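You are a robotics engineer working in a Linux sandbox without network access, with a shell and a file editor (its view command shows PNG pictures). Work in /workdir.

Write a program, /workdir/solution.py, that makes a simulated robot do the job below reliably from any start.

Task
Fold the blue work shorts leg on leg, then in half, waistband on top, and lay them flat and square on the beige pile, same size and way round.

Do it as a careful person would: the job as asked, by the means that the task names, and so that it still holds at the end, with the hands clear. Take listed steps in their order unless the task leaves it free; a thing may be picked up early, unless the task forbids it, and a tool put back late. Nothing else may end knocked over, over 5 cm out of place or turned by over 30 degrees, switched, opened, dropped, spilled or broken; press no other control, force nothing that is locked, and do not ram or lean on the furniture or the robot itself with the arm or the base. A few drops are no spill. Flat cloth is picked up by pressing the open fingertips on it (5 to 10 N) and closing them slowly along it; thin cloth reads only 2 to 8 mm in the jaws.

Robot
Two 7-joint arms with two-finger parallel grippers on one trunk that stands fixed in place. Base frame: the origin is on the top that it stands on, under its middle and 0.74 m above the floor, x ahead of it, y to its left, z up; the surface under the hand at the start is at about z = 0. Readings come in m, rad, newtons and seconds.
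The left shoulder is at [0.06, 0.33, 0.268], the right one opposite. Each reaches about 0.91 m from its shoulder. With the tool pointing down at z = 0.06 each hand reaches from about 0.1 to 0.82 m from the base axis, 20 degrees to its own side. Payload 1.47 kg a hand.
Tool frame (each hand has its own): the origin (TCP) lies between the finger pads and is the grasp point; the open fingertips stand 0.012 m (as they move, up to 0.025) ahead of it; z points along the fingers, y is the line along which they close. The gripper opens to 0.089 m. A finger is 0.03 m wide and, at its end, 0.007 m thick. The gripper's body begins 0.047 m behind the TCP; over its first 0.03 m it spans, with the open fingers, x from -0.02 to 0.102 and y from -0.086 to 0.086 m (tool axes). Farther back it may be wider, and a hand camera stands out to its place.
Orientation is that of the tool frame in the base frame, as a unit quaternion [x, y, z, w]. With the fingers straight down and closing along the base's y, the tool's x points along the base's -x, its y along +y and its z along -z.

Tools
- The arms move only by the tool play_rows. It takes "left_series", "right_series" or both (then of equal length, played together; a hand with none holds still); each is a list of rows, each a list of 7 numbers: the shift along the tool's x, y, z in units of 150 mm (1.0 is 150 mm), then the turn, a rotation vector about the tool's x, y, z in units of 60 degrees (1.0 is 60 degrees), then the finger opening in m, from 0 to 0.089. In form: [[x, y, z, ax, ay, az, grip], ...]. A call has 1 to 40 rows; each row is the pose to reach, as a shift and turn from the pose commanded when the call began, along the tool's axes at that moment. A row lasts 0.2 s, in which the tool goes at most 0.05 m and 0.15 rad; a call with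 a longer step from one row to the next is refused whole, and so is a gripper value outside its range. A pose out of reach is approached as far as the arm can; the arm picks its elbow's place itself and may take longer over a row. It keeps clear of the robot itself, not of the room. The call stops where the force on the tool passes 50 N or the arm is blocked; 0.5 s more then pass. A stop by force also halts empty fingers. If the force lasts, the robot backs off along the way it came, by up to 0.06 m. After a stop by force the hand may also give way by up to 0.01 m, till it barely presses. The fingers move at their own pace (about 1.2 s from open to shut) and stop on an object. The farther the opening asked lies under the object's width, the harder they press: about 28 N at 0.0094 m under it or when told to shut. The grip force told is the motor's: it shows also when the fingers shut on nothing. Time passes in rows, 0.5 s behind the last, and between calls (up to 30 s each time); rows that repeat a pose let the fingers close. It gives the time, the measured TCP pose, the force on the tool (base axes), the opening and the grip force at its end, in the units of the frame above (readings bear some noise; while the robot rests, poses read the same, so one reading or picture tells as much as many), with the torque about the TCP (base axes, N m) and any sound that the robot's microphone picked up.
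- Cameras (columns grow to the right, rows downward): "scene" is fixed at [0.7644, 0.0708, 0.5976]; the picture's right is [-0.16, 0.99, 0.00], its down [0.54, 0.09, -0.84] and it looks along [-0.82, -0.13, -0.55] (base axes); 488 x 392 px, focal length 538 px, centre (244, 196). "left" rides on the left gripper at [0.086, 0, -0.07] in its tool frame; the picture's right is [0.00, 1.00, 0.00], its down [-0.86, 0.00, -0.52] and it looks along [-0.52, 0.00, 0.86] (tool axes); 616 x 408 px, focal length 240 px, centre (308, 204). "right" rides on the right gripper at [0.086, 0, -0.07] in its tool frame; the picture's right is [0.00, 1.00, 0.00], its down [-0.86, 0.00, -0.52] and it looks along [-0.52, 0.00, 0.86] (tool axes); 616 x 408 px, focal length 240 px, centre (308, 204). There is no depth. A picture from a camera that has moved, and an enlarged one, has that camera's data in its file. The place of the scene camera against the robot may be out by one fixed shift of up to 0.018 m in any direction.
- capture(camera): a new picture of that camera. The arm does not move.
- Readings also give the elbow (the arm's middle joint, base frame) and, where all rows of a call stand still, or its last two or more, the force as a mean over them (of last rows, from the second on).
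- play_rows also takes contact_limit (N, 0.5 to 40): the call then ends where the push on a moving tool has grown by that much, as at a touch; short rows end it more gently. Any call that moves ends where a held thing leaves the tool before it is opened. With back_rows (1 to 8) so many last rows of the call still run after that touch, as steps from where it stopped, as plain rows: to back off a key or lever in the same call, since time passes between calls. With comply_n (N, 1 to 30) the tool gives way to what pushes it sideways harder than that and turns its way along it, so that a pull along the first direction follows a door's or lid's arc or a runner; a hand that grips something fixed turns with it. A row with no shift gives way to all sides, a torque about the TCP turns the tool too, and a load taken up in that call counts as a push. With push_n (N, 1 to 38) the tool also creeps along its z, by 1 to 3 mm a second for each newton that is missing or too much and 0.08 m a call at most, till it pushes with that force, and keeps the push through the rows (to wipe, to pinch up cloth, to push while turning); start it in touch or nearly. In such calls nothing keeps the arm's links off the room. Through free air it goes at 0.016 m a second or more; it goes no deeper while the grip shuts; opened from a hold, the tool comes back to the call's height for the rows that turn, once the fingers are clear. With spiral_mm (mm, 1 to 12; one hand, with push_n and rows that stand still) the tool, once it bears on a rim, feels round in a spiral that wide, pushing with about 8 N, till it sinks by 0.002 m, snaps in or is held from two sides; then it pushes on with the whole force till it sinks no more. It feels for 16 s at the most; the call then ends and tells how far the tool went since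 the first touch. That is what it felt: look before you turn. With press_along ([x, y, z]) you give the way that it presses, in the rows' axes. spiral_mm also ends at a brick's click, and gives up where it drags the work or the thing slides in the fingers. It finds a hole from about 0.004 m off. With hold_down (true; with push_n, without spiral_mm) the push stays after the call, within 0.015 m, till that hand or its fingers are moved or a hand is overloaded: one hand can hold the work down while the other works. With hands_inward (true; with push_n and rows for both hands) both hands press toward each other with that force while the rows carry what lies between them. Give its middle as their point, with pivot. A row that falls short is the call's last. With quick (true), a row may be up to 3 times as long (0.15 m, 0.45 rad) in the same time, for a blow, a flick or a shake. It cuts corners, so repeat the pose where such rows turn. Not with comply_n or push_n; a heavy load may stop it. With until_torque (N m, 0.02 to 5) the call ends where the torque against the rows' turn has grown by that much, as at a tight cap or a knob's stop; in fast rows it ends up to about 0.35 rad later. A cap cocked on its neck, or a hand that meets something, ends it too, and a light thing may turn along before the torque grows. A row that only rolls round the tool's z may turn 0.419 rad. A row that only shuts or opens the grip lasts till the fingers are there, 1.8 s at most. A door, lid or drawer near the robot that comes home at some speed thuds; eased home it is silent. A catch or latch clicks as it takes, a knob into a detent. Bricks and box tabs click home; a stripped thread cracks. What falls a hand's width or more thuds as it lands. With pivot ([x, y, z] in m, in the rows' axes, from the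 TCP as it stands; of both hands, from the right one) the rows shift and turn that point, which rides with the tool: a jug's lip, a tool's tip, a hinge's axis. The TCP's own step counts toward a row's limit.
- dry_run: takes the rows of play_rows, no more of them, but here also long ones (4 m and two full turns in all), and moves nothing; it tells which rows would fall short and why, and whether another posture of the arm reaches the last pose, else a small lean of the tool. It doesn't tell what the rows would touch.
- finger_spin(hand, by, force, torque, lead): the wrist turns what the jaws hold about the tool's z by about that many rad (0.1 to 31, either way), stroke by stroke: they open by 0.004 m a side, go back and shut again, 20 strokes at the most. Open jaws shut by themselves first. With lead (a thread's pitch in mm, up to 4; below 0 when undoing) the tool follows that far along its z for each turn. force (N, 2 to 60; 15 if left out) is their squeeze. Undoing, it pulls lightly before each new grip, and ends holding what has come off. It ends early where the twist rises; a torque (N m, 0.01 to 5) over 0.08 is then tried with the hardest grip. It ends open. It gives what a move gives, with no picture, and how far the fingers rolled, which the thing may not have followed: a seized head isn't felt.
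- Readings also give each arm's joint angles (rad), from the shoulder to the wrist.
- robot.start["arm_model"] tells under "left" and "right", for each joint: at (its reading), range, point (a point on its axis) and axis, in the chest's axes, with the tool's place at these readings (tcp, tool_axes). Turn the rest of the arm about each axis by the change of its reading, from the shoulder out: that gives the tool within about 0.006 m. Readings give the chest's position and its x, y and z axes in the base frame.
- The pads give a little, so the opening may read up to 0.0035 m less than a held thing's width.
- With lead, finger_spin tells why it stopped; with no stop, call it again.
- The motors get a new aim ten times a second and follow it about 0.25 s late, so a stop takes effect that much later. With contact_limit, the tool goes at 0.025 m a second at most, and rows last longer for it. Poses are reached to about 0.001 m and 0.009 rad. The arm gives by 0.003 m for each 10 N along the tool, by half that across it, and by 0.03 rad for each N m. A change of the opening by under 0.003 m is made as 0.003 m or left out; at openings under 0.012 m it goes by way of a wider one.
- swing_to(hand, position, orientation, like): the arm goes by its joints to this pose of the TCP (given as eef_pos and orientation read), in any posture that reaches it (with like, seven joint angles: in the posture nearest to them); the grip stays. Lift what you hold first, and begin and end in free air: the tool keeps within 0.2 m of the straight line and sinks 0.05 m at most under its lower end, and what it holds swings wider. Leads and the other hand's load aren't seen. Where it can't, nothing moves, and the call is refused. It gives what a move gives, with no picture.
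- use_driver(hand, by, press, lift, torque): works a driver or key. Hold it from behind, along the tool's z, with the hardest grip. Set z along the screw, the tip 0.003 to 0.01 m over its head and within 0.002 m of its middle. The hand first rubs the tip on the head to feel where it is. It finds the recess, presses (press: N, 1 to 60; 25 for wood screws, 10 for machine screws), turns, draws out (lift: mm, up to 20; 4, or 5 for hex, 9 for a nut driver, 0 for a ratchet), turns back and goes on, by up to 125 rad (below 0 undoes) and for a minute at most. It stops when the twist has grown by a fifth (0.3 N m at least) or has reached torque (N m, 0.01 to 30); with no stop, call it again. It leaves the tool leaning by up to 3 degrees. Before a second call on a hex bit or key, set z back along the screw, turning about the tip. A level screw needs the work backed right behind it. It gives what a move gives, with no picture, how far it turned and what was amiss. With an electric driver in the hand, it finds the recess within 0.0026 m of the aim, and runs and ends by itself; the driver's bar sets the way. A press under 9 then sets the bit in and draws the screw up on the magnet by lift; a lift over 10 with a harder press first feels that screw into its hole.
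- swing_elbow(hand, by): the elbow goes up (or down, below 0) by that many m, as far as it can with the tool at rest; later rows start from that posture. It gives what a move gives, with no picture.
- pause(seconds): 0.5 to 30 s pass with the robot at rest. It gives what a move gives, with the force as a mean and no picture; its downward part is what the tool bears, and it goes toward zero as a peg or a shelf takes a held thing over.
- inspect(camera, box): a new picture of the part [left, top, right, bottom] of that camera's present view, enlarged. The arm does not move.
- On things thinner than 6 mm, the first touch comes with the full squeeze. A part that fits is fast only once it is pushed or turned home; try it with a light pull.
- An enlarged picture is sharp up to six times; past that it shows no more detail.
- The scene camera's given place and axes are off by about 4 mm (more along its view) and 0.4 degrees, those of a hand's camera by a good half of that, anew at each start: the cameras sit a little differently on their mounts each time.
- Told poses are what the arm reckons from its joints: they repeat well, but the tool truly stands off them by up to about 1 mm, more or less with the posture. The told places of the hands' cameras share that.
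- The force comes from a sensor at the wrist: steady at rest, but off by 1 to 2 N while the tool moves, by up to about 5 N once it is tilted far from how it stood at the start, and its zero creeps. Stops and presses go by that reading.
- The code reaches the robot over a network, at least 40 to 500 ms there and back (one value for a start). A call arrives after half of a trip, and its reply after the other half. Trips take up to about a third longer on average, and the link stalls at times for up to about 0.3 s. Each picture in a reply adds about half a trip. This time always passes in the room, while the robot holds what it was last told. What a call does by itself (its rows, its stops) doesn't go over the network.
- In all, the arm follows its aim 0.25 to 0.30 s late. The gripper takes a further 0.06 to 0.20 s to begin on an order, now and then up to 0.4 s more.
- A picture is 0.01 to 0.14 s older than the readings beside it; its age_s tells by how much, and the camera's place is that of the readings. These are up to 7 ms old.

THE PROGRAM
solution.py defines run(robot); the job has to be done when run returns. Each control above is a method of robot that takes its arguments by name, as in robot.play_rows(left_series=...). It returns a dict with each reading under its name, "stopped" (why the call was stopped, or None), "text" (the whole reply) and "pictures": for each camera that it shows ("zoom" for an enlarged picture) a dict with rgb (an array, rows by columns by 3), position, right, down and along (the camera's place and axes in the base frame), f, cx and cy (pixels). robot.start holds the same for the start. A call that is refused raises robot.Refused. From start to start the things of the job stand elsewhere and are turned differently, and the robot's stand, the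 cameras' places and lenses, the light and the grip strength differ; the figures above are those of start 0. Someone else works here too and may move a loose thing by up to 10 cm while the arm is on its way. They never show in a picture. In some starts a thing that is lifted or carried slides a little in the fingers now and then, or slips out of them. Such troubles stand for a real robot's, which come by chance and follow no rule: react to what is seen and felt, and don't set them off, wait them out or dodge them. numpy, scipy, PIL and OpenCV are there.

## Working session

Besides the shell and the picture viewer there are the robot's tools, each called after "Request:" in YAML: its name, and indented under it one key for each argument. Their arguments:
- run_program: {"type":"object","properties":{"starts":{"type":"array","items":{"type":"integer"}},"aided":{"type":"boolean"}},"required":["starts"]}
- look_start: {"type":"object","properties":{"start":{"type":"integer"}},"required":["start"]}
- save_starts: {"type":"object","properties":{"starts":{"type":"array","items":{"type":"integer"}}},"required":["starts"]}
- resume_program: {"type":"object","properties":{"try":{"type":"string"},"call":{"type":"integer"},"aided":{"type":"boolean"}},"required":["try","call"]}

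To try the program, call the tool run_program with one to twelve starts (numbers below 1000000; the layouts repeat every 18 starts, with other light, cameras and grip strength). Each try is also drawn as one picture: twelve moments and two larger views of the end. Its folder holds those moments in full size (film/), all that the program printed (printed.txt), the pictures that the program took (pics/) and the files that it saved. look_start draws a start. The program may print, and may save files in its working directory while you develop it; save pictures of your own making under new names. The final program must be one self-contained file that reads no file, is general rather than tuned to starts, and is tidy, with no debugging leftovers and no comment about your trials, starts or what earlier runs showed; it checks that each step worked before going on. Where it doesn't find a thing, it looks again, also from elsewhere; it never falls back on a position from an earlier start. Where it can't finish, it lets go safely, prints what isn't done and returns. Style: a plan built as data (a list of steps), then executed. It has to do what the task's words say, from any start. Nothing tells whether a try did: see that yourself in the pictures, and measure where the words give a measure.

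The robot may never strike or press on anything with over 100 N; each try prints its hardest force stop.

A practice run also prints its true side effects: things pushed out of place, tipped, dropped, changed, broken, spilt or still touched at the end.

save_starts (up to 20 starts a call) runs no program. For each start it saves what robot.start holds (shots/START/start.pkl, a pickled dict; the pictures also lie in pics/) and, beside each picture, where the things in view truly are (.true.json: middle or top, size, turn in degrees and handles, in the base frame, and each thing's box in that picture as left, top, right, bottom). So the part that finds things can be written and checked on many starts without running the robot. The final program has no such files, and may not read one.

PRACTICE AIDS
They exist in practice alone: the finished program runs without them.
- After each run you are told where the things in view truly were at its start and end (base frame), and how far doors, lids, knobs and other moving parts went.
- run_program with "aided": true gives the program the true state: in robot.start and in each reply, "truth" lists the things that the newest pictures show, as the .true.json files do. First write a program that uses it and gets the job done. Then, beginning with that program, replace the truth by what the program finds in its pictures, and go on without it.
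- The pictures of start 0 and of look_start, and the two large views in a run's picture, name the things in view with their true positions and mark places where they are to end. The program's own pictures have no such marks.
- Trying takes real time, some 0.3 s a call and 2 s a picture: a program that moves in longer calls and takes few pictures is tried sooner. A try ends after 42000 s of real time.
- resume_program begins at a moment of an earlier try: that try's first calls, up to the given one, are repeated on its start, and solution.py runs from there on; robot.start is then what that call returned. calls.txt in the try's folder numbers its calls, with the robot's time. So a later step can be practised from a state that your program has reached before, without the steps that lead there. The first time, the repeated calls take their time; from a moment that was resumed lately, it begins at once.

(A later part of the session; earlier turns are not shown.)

```bash
cd /workdir; cat dev/see.py
```

```text
from core import *

CELL = 0.0025
GRID = np.stack(np.meshgrid(np.arange(-0.2, 0.9, CELL), np.arange(-0.9, 0.9, CELL), indexing="ij"), -1)
PILE_TOP = 0.032
SEAM = np.array([(0, 0.187), (0.04, 0.187), (0.10, 0.217), (0.16, 0.244), (0.22, 0.263), (0.28, 0.275), (0.465, 0.295)])
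LENGTH, CROTCH, FOLD = 0.47, 0.29, 0.267
HIPS = np.r_[SEAM[4::-1], SEAM[:5] * [1, -1]]
STRIP = np.r_[SEAM[5::-1], [(0, 0), (CROTCH - 0.03, 0)]]
FOLDED = np.array([(0, 0), (FOLD, 0), (FOLD, 0.275), (0.075, 0.29), (0.075, 0.205), (0.04, 0.187), (0, 0.187), (0, 0)])
POSTS = [((0.06, 0.33), 0.07), ((0.06, -0.33), 0.07), (MAST, 0.05)]


def project(picture, points):
    offset = points - np.array(picture["position"])
    depth = np.maximum(offset @ np.array(picture["along"]), 1e-3)
    return np.stack([picture["cx"] - 0.5 + picture["f"] * (offset @ np.array(picture["right"])) / depth,
                     picture["cy"] - 0.5 + picture["f"] * (offset @ np.array(picture["down"])) / depth], -1)


def colours(picture):
    """Warmth (log of red over blue, which shade hardly changes) and brightness of each pixel."""
    rgb = cv2.GaussianBlur(np.asarray(picture["rgb"], np.float32), (0, 0), 0.7) + 4
    return np.log(rgb[..., 0] / rgb[..., 2]), rgb.max(-1)


def from_above(picture, image, height):
    """An image resampled on GRID in the level plane at that height; NaN where it is not in view."""
    pixels = project(picture, np.dstack([GRID, np.full(GRID.shape[:2], height)])).astype(np.float32)
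    return cv2.remap(image.astype(np.float32), pixels, None, cv2.INTER_LINEAR, borderValue=math.nan)


def table_tone(picture):
    """Warmth and brightness of the bare table: the commonest bright tone just in front of the robot."""
    near = (abs(GRID[..., 0] - 0.33) < 0.2) & (abs(GRID[..., 1]) < 0.42)
    warmth, light = (from_above(picture, image, 0.0)[near] for image in colours(picture))
    bright = light > 0.7 * np.nanpercentile(light, 90)
    counts, edges = np.histogram(warmth[bright], np.arange(-0.35, 0.35, 0.005))
    tone = edges[np.argmax(ndi.gaussian_filter1d(counts.astype(float), 2))] + 0.0025
    return tone, np.median(light[bright & (abs(warmth - tone) < 0.03)])


def blueness(picture, tone):
    """1 on blue cloth and 0 elsewhere."""
    warmth, light = colours(picture)
    core = ndi.binary_opening((warmth < tone[0] - 0.42) & (light > 0.1 * tone[1]), np.ones((2, 2)))
    return ndi.binary_dilation(core, iterations=2) & (warmth < tone[0] - 0.25)


def area(mask):
    return mask.sum() * CELL ** 2


def largest(mask):
    labels, count = ndi.label(mask)
    return labels == 1 + np.argmax(np.bincount(labels.ravel())[1:]) if count else mask


def silhouette(picture, tone):
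    """For each pixel: 1 on the hanging cloth, -1 beside it, and 0 where the camera's own fingers may hide it."""
    warmth, light = colours(picture)
    blue = ndi.binary_opening(ndi.binary_closing(warmth < tone[0] - 0.25, iterations=1), iterations=2)
    blue = ndi.binary_propagation(ndi.binary_opening(blue & (warmth < tone[0] - 0.42), iterations=4), mask=blue)
    blue = ndi.binary_dilation(ndi.binary_fill_holes(ndi.binary_closing(blue, iterations=3)), iterations=2)
    hidden = light < 0.35 * tone[1]
    hidden[:int(picture["cy"] + 0.08 * picture["f"])] = False
    hidden = ndi.binary_dilation(ndi.binary_opening(hidden & ~blue, iterations=2), iterations=5)
    return np.where(blue, 1, np.where(hidden, 0, -1))


class Box:
    """A rectangle on the table plane: its middle, its first axis and its size along and across that axis."""

    def __init__(self, middle, axis, size):
        self.middle, self.axis, self.size = np.array(middle), np.array(axis), np.array(size)

    def local(self, points):
        return (np.asarray(points)[..., :2] - self.middle) @ np.array([self.axis, left_of(self.axis)]).T

    def inside(self, points):
        """How far points are inside the rectangle (negative outside)."""
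        return (self.size / 2 - abs(self.local(points))).min(-1)


def find_table(pictures, tones):
    """The rectangle along whose sides the table's tone ends most sharply."""
    step, reach = 0.0075, 1.05
    bins = np.arange(-reach, reach, step)
    views = []
    for hand, picture in pictures.items():
        warmth, light = (ndi.gaussian_filter(from_above(picture, image, 0.0), 1.5) for image in colours(picture))
        warmth, light = warmth - tones[hand][0], np.log(light / tones[hand][1])
        views.append((warmth / 0.04 - light / 0.2, (abs(warmth) < 0.1) & (light > -0.6) & (SIDE[hand] * GRID[..., 1] > 0)))
    best = (-np.inf, None)
    for angle in np.radians(np.arange(-45, 45, 1.0)):
        axes = np.array([toward(angle), left_of(toward(angle))])
        cells = ((np.stack(np.meshgrid(bins, bins, indexing="ij"), -1) @ axes - GRID[0, 0]) / CELL).astype(np.float32)
        edges = np.zeros((2, 2, len(bins), len(bins)))
        for floorness, tablelike in views:
            f, ok = (cv2.remap(m.astype(np.float32), cells[..., 1], cells[..., 0], cv2.INTER_NEAREST) for m in (floorness, tablelike))
            for k in (0, 1):
                for end, out in enumerate((-1, 1)):
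                    rise = np.nan_to_num(np.roll(f, -out, k) - np.roll(f, out, k))
                    edge = np.clip(rise - 0.3, 0, 1) * np.roll(ok, out, k) * np.roll(ok, 4 * out, k) * np.roll(ok, 8 * out, k)
                    edges[k, end] += edge.T if k else edge
        seed = np.searchsorted(bins, axes @ [0.25, 0.0])
        spans = [[c - 25, c + 25] for c in seed]
        scores = np.zeros((2, 2))
        for k in (0, 1, 0, 1):
            lines = edges[k][..., slice(*spans[1 - k])].sum(-1)
            spans[k] = [np.argmax(lines[0, :seed[k] - 20]), seed[k] + 20 + np.argmax(lines[1, seed[k] + 20:])]
            scores[k] = lines[[0, 1], spans[k]]
        if scores.sum() > best[0]:
            ends = bins[np.array(spans)]
            best = (scores.sum(), Box(ends.mean(1) @ axes, axes[0], ends[:, 1] - ends[:, 0]))
    return best[1]


def cloth_mask(picture, tone, table, height):
    mask = (from_above(picture, blueness(picture, tone), height) > 0.5) & (table.inside(GRID) > 0.004)
    return ndi.binary_fill_holes(largest(mask))


def pile_mask(picture, tone, table):
    warmth, light = (from_above(picture, image, PILE_TOP - 0.006) for image in colours(picture))
    mask = (warmth > tone[0] + 0.17) & (light > 0.25 * tone[1]) & (table.inside(GRID) > 0.01)
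    return ndi.binary_fill_holes(largest(ndi.binary_opening(mask, iterations=3)))


def depth_map(mask):
    """How far each cell of GRID is inside a mask (negative outside)."""
    return CELL * np.where(mask, ndi.distance_transform_edt(mask) - 0.5, 0.5 - ndi.distance_transform_edt(~mask))


def lookup(image, points):
    return ndi.map_coordinates(image, np.moveaxis((points - GRID[0, 0]) / CELL, -1, 0), order=1, mode="nearest")


def trace(corners, step=0.015):
    """Evenly spaced points along a polyline."""
    corners = np.asarray(corners, float)
    marks = np.r_[0, np.cumsum(np.linalg.norm(np.diff(corners, axis=0), axis=1))]
    ticks = np.linspace(0, marks[-1], round(marks[-1] / step) + 1)
    return np.array([np.interp(ticks, marks, column) for column in corners.T]).T


def fill(polygon, step=0.025):
    """Evenly spaced points inside a polygon."""
    low, high = polygon.min(0), polygon.max(0)
    points = np.stack(np.meshgrid(*(np.arange(a + step / 2, b, step) for a, b in zip(low, high))), -1).reshape(-1, 2)
    return points[[cv2.pointPolygonTest(polygon.astype(np.float32), tuple(map(float, p)), False) >= 0 for p in points]]


class Frame:
    """Where a pair of shorts lies: the middle of the waist edge, the way to the hems, and to which side of that
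    way (+1: left) the second coordinate counts."""

    def __init__(self, origin, angle, side=1.0):
        self.origin, self.angle, self.side = np.asarray(origin, float), angle, side
        self.axis = toward(angle)
        self.across = side * left_of(self.axis)

    def at(self, local):
        return self.origin + np.asarray(local) @ np.array([self.axis, self.across])

    def local(self, points):
        return (np.asarray(points)[..., :2] - self.origin) @ np.array([self.axis, self.across]).T


def fit_outline(mask, outline, sides=(1.0,), near=None):
    """The Frame in which an outline best follows the rim of a mask, and the mean distance between the two."""
    if mask.sum() < 100:
        return None, np.inf
    depth, line, body = depth_map(mask), trace(outline), fill(outline, 0.06)

    def misfits(frame):
        return np.r_[lookup(depth, frame.at(line)), np.minimum(lookup(depth, frame.at(body)), 0)]

    origins = GRID[(depth > 0) & (depth < CELL)][::3, None]
    angles = np.radians(np.arange(0, 360, 6))
    if near:
        origins = origins[np.argsort(np.linalg.norm(origins[:, 0] - near.origin, axis=1))[:30]]
        angles = near.angle + np.radians(np.arange(-18, 19, 6))
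    guesses = []
    for side in sides:
        for angle in angles:
            turned = Frame(np.zeros(2), angle, side)
            costs = (np.minimum(abs(lookup(depth, origins + turned.at(line[::2]))), 0.03).mean(1)
                     + np.clip(-lookup(depth, origins + turned.at(body)), 0, 0.03).mean(1))
            guesses.append((costs.min(), np.r_[origins[costs.argmin(), 0], angle], side))
    _, guess, side = min(guesses, key=lambda g: g[0])
    x = least_squares(lambda x: misfits(Frame(x[:2], x[2], side)), guess, loss="soft_l1", f_scale=0.004, x_scale=[1, 1, 5]).x
    frame = Frame(x[:2], wrap(x[2]), side)
    return frame, abs(misfits(frame)).sum() / len(line)
```

```bash
cd /workdir; sed -n 1,420p dev/job.py
```

```text
from see import *

TIPS = 0.025
CAMERA = np.array([0.086, 0.0, -0.07])
HANG = 0.86
WAIST = SEAM[0, 1]
FLAT = np.r_[SEAM, [(LENGTH, 0.045), (CROTCH, 0.0), (LENGTH, -0.045)], SEAM[::-1] * [1, -1]]
MOST_TROUBLES, MOST_SECONDS = 14, 1300


def handed(origin, angle):
    """A Frame whose second coordinate counts toward the left hand's side."""
    return Frame(origin, angle, 1.0 if math.cos(angle) > 0 else -1.0)


def inward(mask, tip):
    """The way from a corner into the cloth."""
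    points = GRID[mask]
    near = points[np.linalg.norm(points - tip, axis=1) < 0.06]
    return unit((near if len(near) else points).mean(0) - tip)


class Job:
    def __init__(self, robot):
        self.rig = Rig(robot)
        self.arm = self.rig.arm
        self.held = set()
        self.pile = self.loose_corner = None
        self.picks = self.lays = self.folds = 0

    def note(self, *a):
        pass

    # ------------------------------------------------------------ looking
    def view_pose(self, xy, height, pitch=0.28):
        """The pose that puts a hand's camera over a place, looking nearly straight down."""
        pose = np.r_[xy, height, pitch, 0.0, 0.0]
        pose[:3] -= matrix(pose) @ CAMERA
        return pose

    def pile_box(self):
        return Box(self.pile.at((FOLD / 2, 0.147)), self.pile.axis, (FOLD, 0.295))

    def pile_view(self):
        return self.view_pose(self.pile_box().middle + [0.06, -0.03 * SIDE[self.near]], 0.47, 0.22)

    def find_pile(self):
        rig = self.rig
        for hand in HANDS:
            rig.tuck(hand)
        for x, y, height in ((0.43, 0.16, 0.57), (0.35, 0.21, 0.6), (0.52, 0.2, 0.5)):
            order = sorted(HANDS, key=lambda h: SIDE[h] * rig.where(h)[1])
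            rig.swing_both({h: self.view_pose([x, y * SIDE[h]], height, 0.3) for h in order})
            self.pictures = {h: rig.picture(h) for h in HANDS}
            self.tone = {h: table_tone(p) for h, p in self.pictures.items()}
            self.table = find_table(self.pictures, self.tone)
            fits = [fit_outline(pile_mask(p, self.tone[h], self.table), FOLDED, (1.0, -1.0)) for h, p in self.pictures.items()]
            pile, misfit = min(fits, key=lambda fit: fit[1])
            if misfit < 0.012:
                return pile
        raise Trouble("the beige pile is not in view")

    def look_round(self):
        """Finds the table, the pile, the free part of the table and the shorts."""
        self.pile = self.find_pile()
        middle = self.pile_box().middle
        self.near = "left" if middle[1] > 0 else "right"
        self.free = OTHER[self.near]
        k = int(np.argmax(self.table.size))
        along = [self.table.axis, left_of(self.table.axis)][k]
        along = along * np.sign(along @ (middle - self.table.middle))
        limit = along @ self.table.middle + self.table.size[k] / 2 - 0.08
        for arm in self.arm.values():
            arm.overhang = along, limit
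        self.rig.tucked = {h for h in HANDS if limit - along @ self.arm[h].shoulder[:2] < 0.2}
        points = GRID[::8, ::8].reshape(-1, 2)
        points = points[(points[:, 0] > 0.3) & (abs(points[:, 1]) < 0.31)]
        room = np.minimum(self.table.inside(points), -self.pile_box().inside(points))
        self.spot = points[room > room.max() - 0.02].mean(0) + [0.04, 0.0]
        self.mask = cloth_mask(self.pictures[self.free], self.tone[self.free], self.table, 0.03)
        self.note("round", self.table.middle, self.table.size, self.pile.origin, self.pile.angle, self.pile.side, self.spot, along, limit, self.rig.tucked)
        self.rig.swing_both({self.near: self.pile_view()})

    def survey(self, about):
        """Lifts the empty hands and looks down on the shorts with one and on the pile with the other."""
        rig, near, free = self.rig, self.near, self.free
        above = [np.clip(about[0] + 0.02, 0.35, 0.5), np.clip(about[1], -0.3, 0.3)]
        goals = {near: self.pile_view(), free: self.view_pose(above, 0.68)}
        goals[free][1] -= SIDE[near] * max(0.3 - SIDE[near] * (goals[near][1] - goals[free][1]), 0)
        low = {h: p for h in HANDS if (p := rig.where(h))[2] < 0.13}
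        if low:
            rig.move({h: [rig.shifted(h, [0.0, 0.0, 0.035]), rig.shifted(h, [max(0.26 - p[0], 0), 0.0, 0.14 - p[2]])]
                      for h, p in low.items()}, 0.22)
        rig.swing_both(goals)
        self.pictures = {h: rig.picture(h) for h in (free, near)}
        self.beige = pile_mask(self.pictures[near], self.tone[near], self.table)
        pile, misfit = fit_outline(self.beige, FOLDED, (self.pile.side,))
        if misfit < 0.006:
            self.pile = pile
        ground = np.interp(self.pile_box().inside(GRID), [-0.06, 0.0], [0.0, PILE_TOP])
        self.mask = cloth_mask(self.pictures[free], self.tone[free], self.table, ground + 0.008)
        self.note("survey", area(self.mask), self.pile.origin, self.pile.angle, misfit)

    def find_shorts(self):
        for shift in ((0.0, 0.0), (0.15, 0.2), (0.15, -0.2)):
            self.survey(self.spot + shift)
            if area(self.mask) > 0.01:
                return
        raise Trouble("the blue shorts are not in view")

    def find_hips(self):
        hips, misfit = fit_outline(self.mask, HIPS)
        self.note("hips", misfit, hips and (hips.origin, hips.angle))
        if misfit > 0.018 or abs(hips.axis[0]) < 0.4:
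            raise Trouble("the waistband does not lie flat")
        return handed(hips.origin, hips.angle)

    def waist_corner(self, frame, side):
        """Where the waistband ends on that side of a Frame, in the Frame's coordinates."""
        local = frame.local(GRID[self.mask])
        local = local[np.linalg.norm(local - (0.0, side * WAIST), axis=1) < 0.055]
        if not len(local):
            raise Trouble("an end of the waistband is tucked in")
        corner = local[np.argmax(local @ [-1.0, side])]
        self.note("corner", corner)
        return corner

    def edges(self, frame, along):
        """Between which second coordinates of a Frame the cloth lies at that distance from the waist."""
        local = frame.local(GRID[self.mask])
        across = local[abs(local[:, 0] - along) < 0.012, 1]
        if len(across) < 100:
            raise Trouble("the legs are not where they were laid")
        return np.percentile(across, [0.5, 99.5])

    # ------------------------------------------------------------ grasping
    def reach(self, hand, point):
        return np.linalg.norm(np.asarray(point)[..., :2] - self.arm[hand].shoulder[:2], axis=-1)

    def span(self):
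        return np.linalg.norm(self.rig.where("left")[:3] - self.rig.where("right")[:3])

    def closing(self, hand, point, way):
        """The point, and the easier of the two yaws at which the fingers close along that way there."""
        bearing = self.arm[hand].bearing(point)
        return point, bearing + wrap(2 * (heading(way) + math.pi / 2 - bearing)) / 2

    def floor(self, point):
        return PILE_TOP if self.pile_box().inside(point) > -0.03 else 0.0

    def pinch(self, spots, width=0.05, above=0.007, force=7):
        """Presses open fingertips on the cloth and closes them along it, again if they catch nothing.

        spots: hand -> (point, yaw)."""
        rig, ways = self.rig, {}
        for hand, (point, yaw) in spots.items():
            rig.grip[hand] = width
            ways[hand] = [self.arm[hand].pose([*point, z + self.floor(point)], yaw) for z in (0.1, TIPS + above)]
        rig.move({h: w[:1] for h, w in ways.items()}, 0.45)
        for attempt in range(3):
            rig.move({h: w[1:] for h, w in ways.items()}, 0.15)
            widths = [width] * 3 + list(np.linspace(width, 0.014, round(width / 0.012))) + [0.0]
            rig.play({h: [rig.where(h)] * len(widths) for h in ways}, {h: widths for h in ways}, push_n=force + attempt)
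            self.note("pinch", {h: (rig.read(h, "eef_pos"), rig.read(h, "wrist_force"), 1000 * rig.read(h, "width")) for h in spots})
            self.held |= set(ways)
            ways = {h: w for h, w in ways.items() if not 0.001 < rig.read(h, "width") < 0.03}
            if not ways:
                return
            width = min(width + 0.01, OPEN)
            self.release(ways, width)
        self.release(spots)
        raise Trouble("the pinch did not catch the cloth")

    def check_hold(self):
        if any(self.rig.read(h, "width") < 0.001 for h in self.held):
            raise Trouble("the cloth slipped out")

    def release(self, hands, width=0.05, stroke=None):
        """Opens the fingers; a level stroke then flattens what stood up between them."""
        self.held -= set(hands)
        self.rig.set_grips({h: width for h in hands})
        if stroke is not None:
            self.rig.move({h: [self.rig.shifted(h, [*stroke, 0.0])] for h in hands}, 0.1)

    # ------------------------------------------------------------ unfolding in the air
    def hang_pose(self, hand):
        shoulder = self.arm[hand].shoulder[:2]
        out = self.spot - shoulder
        return self.arm[hand].pose([*(shoulder + unit(out) * np.clip(np.linalg.norm(out), 0.36, 0.6)), HANG])

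    def side_pose(self, hand, point, lean=1.35):
        """Fingers nearly level and pointing at the other arm's side, with the camera under them."""
        return np.r_[point[:2], max(point[2], 0.17), 0.0, -SIDE[hand] * lean, SIDE[hand] * math.pi / 2]

    def pick_up(self):
        """Lifts the shorts by a corner known to be loose, or else by a broad outlying lobe, another one each time."""
        if area(self.mask) < 0.01:
            self.find_shorts()
        depth = depth_map(self.mask)
        if self.loose_corner is not None:
            points = GRID[depth > min(0.012, 0.6 * depth.max())]
            score = -np.linalg.norm(points - self.loose_corner, axis=1)
        else:
            points = GRID[depth > min(0.02 if self.picks else 0.036, 0.6 * depth.max())]
            out = points - GRID[self.mask].mean(0)
            score = np.linalg.norm(out, axis=1) + 0.3 * min(self.picks, 1) * out @ toward(2.4 * self.picks)
        self.loose_corner, self.picks = None, self.picks + 1
        score -= 5 * np.maximum(0.04 - self.table.inside(points), 0)
        score -= 5 * np.max([np.maximum(r + 0.07 - np.linalg.norm(points - c, axis=1), 0) for c, r in POSTS], axis=0)
        score -= 5 * np.maximum(0.165 - np.linalg.norm(points - MAST, axis=1), 0)
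        scores = {h: score - 5 * np.maximum(abs(self.reach(h, points) - 0.44) - 0.26, 0) - 0.15 * (h == self.near) for h in HANDS}
        hand = max(HANDS, key=lambda h: scores[h].max())
        point = points[scores[hand].argmax()]
        self.rig.make_room(hand, point)
        self.rig.swing_both({hand: self.arm[hand].pose([*point, 0.2])})
        self.pinch({hand: (point, self.arm[hand].bearing(point))}, 0.05, 0.015)
        self.hoist(hand)

    def hoist(self, hand):
        up, top = self.rig.where(hand), self.hang_pose(hand)
        up[2] = max(up[2], 0.22)
        self.rig.make_room(hand, top)
        self.rig.move({hand: [up, self.arm[hand].pose([*top[:2], max(0.5, up[2])]), top]}, 0.3, ease=True)
        self.check_hold()

    def find_tip(self, hand, height):
        """The lowest point of the hanging cloth, carved out of side views of the free hand's camera."""
        rig, top = self.rig, self.rig.where(OTHER[hand])
        axis = top[:2] + 0.02 * top[3:5]
        voxels = np.stack(np.meshgrid(*(np.arange(c - 0.17, c + 0.17, 0.005) for c in axis),
                                      np.arange(0.08, top[2] - 0.25, 0.005), indexing="ij"), -1).astype(np.float32)
        seen, empty = np.zeros(voxels.shape[:3], int), np.zeros(voxels.shape[:3], bool)

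        def carve():
            picture = rig.picture(hand)
            state = np.pad(silhouette(picture, self.tone[hand]), 1)
            pixels = np.rint(project(picture, voxels)).astype(int) + 1
            state = state[np.clip(pixels[..., 1], 0, len(state) - 1), np.clip(pixels[..., 0], 0, state.shape[1] - 1)]
            seen[state > 0] += 1
            empty[state < 0] = True

        def lowest():
            solid = largest((seen >= 2) & ~empty)
            if solid.sum() < 100:
                return None
            bottom = np.flatnonzero(solid.any((0, 1)))[0]
            labels = ndi.label(solid[..., bottom:bottom + 6])[0]
            tip = labels == np.bincount(labels[..., 0][labels[..., 0] > 0]).argmax()
            return np.r_[voxels[..., bottom:bottom + 6, :][tip].mean(0)[:2], voxels[0, 0, bottom, 2]]

        rig.grip[hand] = OPEN
        for shift in (0.19, -0.06):
            rig.move({hand: [self.side_pose(hand, [axis[0] + shift, axis[1] + 0.25 * SIDE[hand], height], 1.25)]}, 0.4)
            carve()
        tip = lowest()
        self.note("tip1", tip)
        if tip is None:
            return None
        rig.move({hand: [self.side_pose(hand, [tip[0], axis[1] + 0.25 * SIDE[hand], tip[2] + 0.03]),
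                         self.side_pose(hand, tip + [0.0, 0.14 * SIDE[hand], 0.02])]}, 0.3)
        carve()
        return lowest()

    def take_lowest(self, hand, height):
        """Brings the jaws up round the lowest point of the hanging cloth and shuts them. Tells whether they hold."""
        rig, side = self.rig, SIDE[hand]
        tip = self.find_tip(hand, height)
        self.note("tip2", tip)
        if tip is None:
            return False
        way = ((0.08, -0.025), (-0.008, -0.025), (-0.008, 0.021))
        rig.move({hand: [self.side_pose(hand, tip + [0.0, y * side, z]) for y, z in way]}, 0.15)
        rig.set_grips({hand: 0.0})
        self.note("took", 1000 * rig.read(hand, "width"))
        if rig.read(hand, "width") > 0.001:
            self.held.add(hand)
            return True
        rig.grip[hand] = OPEN
        rig.move({hand: [self.side_pose(hand, tip + [0.0, 0.22 * side, 0.03])]}, 0.3)
        return False

    def hand_over(self, hand):
        """The hands change places round a wheel, which keeps the cloth from winding on the fingers or whipping:
        the one with the lowest corner goes up, and the other comes down and lets go."""
        other, low, top = OTHER[hand], self.rig.where(hand), self.hang_pose(hand)
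        radius = min(self.span() / 2 - 0.035, 0.24)
        first, last = (low[:3] + self.rig.where(other)[:3]) / 2, top[:3] - [0.0, 0.0, radius]
        rising, sinking = [], []
        for share in (0.25, 0.5, 0.75):
            out, down = math.sin(math.pi * share), math.cos(math.pi * share)
            hub = first + share * (last - first) + [0.08 * out, 0.0, 0.0]
            spoke = radius * np.array([0.35 * out, 0.93 * out * SIDE[hand], -down])
            rising.append(np.r_[hub + spoke, low[3:] + share * (top[3:] - low[3:])])
            sinking.append(self.arm[other].pose(hub - spoke))
        end = self.side_pose(other, last - [-0.03, 0.15 * SIDE[hand], radius - 0.02], 0.9)
        sinking[-1][3:] = (sinking[-2][3:] + end[3:]) / 2
        self.rig.move({hand: [*rising, top], other: [*sinking, end]}, 0.27, ease=True)
        self.check_hold()
        self.release([other], OPEN)

    def hang_by_hems(self):
        """Takes the lowest corner again and again until the hands hold the two corners that are farthest apart."""
        if not self.held:
            self.pick_up()
        height, misses = 0.4, 0
        for _ in range(7):
            self.check_hold()
            holder, = self.held
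            self.taker = OTHER[holder]
            if self.take_lowest(self.taker, height):
                self.note("span", self.span())
                if self.span() > 0.605:
                    return
                self.hand_over(self.taker)
                height = 0.33
            else:
                misses += 1
                top = self.rig.where(holder)
                top[5] = self.arm[holder].bearing(top) + (1.1, -1.1, 0.0)[misses % 3 - 1]
                self.rig.move({holder: [top]}, 0.15, ease=True)
        self.release(set(self.held), OPEN)
        raise Trouble("the hem corners were not found")

    # ------------------------------------------------------------ laying out
    def place(self, about, half, body, spots):
        """Where to lay cloth held 2 * half wide so that it trails roughly along the heading about: on the table, off
        the pile and the robot, and with some spots in reach. A spot is a place on the cloth, the hands that will go
        there, and how much it matters that it is on the table and that it is clear of the pile."""
        best, pile = (-np.inf, None), self.pile_box()
        origins = GRID[::6, ::6].reshape(-1, 2)
        origins = origins[(origins[:, 0] > 0.1) & (origins[:, 0] < 0.66) & (abs(origins[:, 1]) < 0.4)]
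        track = [((along, SIDE[h] * half), [h], 0, 0) for h in HANDS for along in (0.0, 0.15)]
        for turn in np.radians(np.arange(-50, 51, 5)):
            turned = handed(np.zeros(2), about + turn)
            cloth = origins[:, None] + turned.at(body)
            posts = np.min([np.linalg.norm(cloth - c, axis=-1) - r for c, r in POSTS], axis=0)
            score = (0.7 * (self.table.inside(cloth) > 0) - 3.0 * (pile.inside(cloth) > -0.01) - 8.0 * (posts < 0.02)).mean(1)
            for local, hands, weight, clear in spots + track:
                point = origins + turned.at(local)
                on_pile = pile.inside(point)
                score -= weight * np.maximum(0.05 - self.table.inside(point), 0)
                score -= clear * np.maximum(0.06 - abs(on_pile), 0.04 * (on_pile > 0))
                for hand in hands:
                    out = self.reach(hand, point)
                    nearest = np.interp(SIDE[hand] * point[:, 1], [-0.12, 0.05], [0.21, 0.12])
                    faults = [0.18 - out, out - (0.68 if weight else 0.76), nearest - point[:, 0], 0.1 * (0.22 - out)]
                    score -= 10 * np.maximum(faults, 0).sum(0)
            for hand in HANDS:
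                score -= 2 * np.maximum(self.reach(hand, origins + turned.at((0.38, SIDE[hand] * half))) - 0.7, 0)
            score -= 0.2 * abs(turn)
            if score.max() > best[0]:
                best = (score.max(), handed(origins[score.argmax()], about + turn))
        self.note("place", best[0], best[1].origin, best[1].angle)
        return best[1]

    def pair(self, frame, along, half, height):
        """Poses for both hands on a level line across a handed Frame, each turned to that line as in self.turns."""
        return {h: self.arm[h].pose([*frame.at((along, SIDE[h] * half)), height], heading(frame.across) + self.turns[h])
                for h in HANDS}

    def keep_turns(self):
        line = heading(self.rig.where("left")[:2] - self.rig.where("right")[:2])
        self.turns = {h: self.rig.where(h)[5] - line for h in HANDS}

    def move_pairs(self, pairs, speed):
        self.rig.move({h: [p[h] for p in pairs] for h in HANDS}, speed, ease=True)
        self.check_hold()

    def tension(self, frame):
        return (self.rig.read("right", "wrist_force") - self.rig.read("left", "wrist_force"))[:2] @ frame.across / 2

    def stretch(self, frame, along, half, height, most):
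        """Parts the hands until the cloth between them is taut; gives half their distance."""
        while half < most and self.tension(frame) < 2.5:
            half += 0.01 if self.tension(frame) < 0.9 else 0.005
            self.rig.move({h: [p] for h, p in self.pair(frame, along, half, height).items()}, 0.1)
            self.check_hold()
            self.note("stretch", half, self.tension(frame))
        return half - 0.002 * max(self.tension(frame) - 2.5, 0)

    def lay(self, frame, half, depth):
        """Draws the cloth that hangs depth deep between the hands onto the table, so that it trails along frame."""

        def in_reach(along):
            points = {h: frame.at((along, SIDE[h] * half)) for h in HANDS}
            return all(0.12 < self.reach(h, p) < 0.74 and p[0] > 0.135 for h, p in points.items())

        start = next(filter(in_reach, np.arange(depth + 0.08, 0.25, -0.01)), 0.25)
        end = max(self.floor(frame.at((along, side * half))) for along in (-0.03, 0.0, 0.05) for side in (-1, 1)) + TIPS + 0.012
        way = ((start - 0.04, min(start - 0.1, depth)), (0.12, end + 0.055), (0.0, end))
        self.move_pairs([self.pair(frame, start, half, depth + 0.05)], 0.25)
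        self.move_pairs([self.pair(frame, along, half, height) for along, height in way], 0.2)

    def spread_by_hems(self):
        body = fill(np.array([(0, 0.32), (0.36, 0.17), (0.36, -0.17), (0, -0.32)]))
        spots = [((0.35, s * 0.17), [h], 8, 8) for h, s in SIDE.items()] + [((0, s * 0.3), [], 1, 1) for s in (-1, 1)]
        frame = self.place(0.0, 0.32, body, spots)
        half = self.span() / 2 - 0.03
        self.turns = {h: 0.8 * SIDE[h] - math.pi / 2 for h in HANDS}
        goal = self.pair(frame, 0.24, half - 0.02, 0.46)
        via = {h: goal[h] + np.array([2, 2, 1, 2, 2, 2]) / 4 * (self.rig.where(h) - goal[h]) for h in HANDS}
        self.move_pairs([via, goal, self.pair(frame, 0.24, half, 0.46)], 0.3)
        half = self.stretch(frame, 0.24, half, 0.46, 0.37) - 0.003
        self.lay(frame, half, 0.38)
        self.release(HANDS)
        self.loose_corner = frame.at((0.0, SIDE[self.taker] * half))
        self.survey(frame.at((0.2, 0)))
        self.find_hips()
        self.loose_corner, self.lays = None, 0

    def lay_by_waist(self):
        """Lifts the shorts by the side seams at the waistband and lays them down the same way round as the pile."""
        rig, hips = self.rig, self.find_hips()
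        self.lays += 1
        points = {h: hips.at(self.waist_corner(hips, s) + (0.02, -0.007 * s)) for h, s in SIDE.items()}
        self.pinch({h: self.closing(h, p, hips.axis) for h, p in points.items()}, 0.055)
        self.keep_turns()
        seams = np.sign(self.pile.across[1])
        self.mover = mover = "right" if seams > 0 else "left"
        spots = [((0.0, -0.17), [mover], 8, 8), ((0.0, 0.17), [mover], 6, 6), ((0.2, -0.26), [mover], 4, 4),
```

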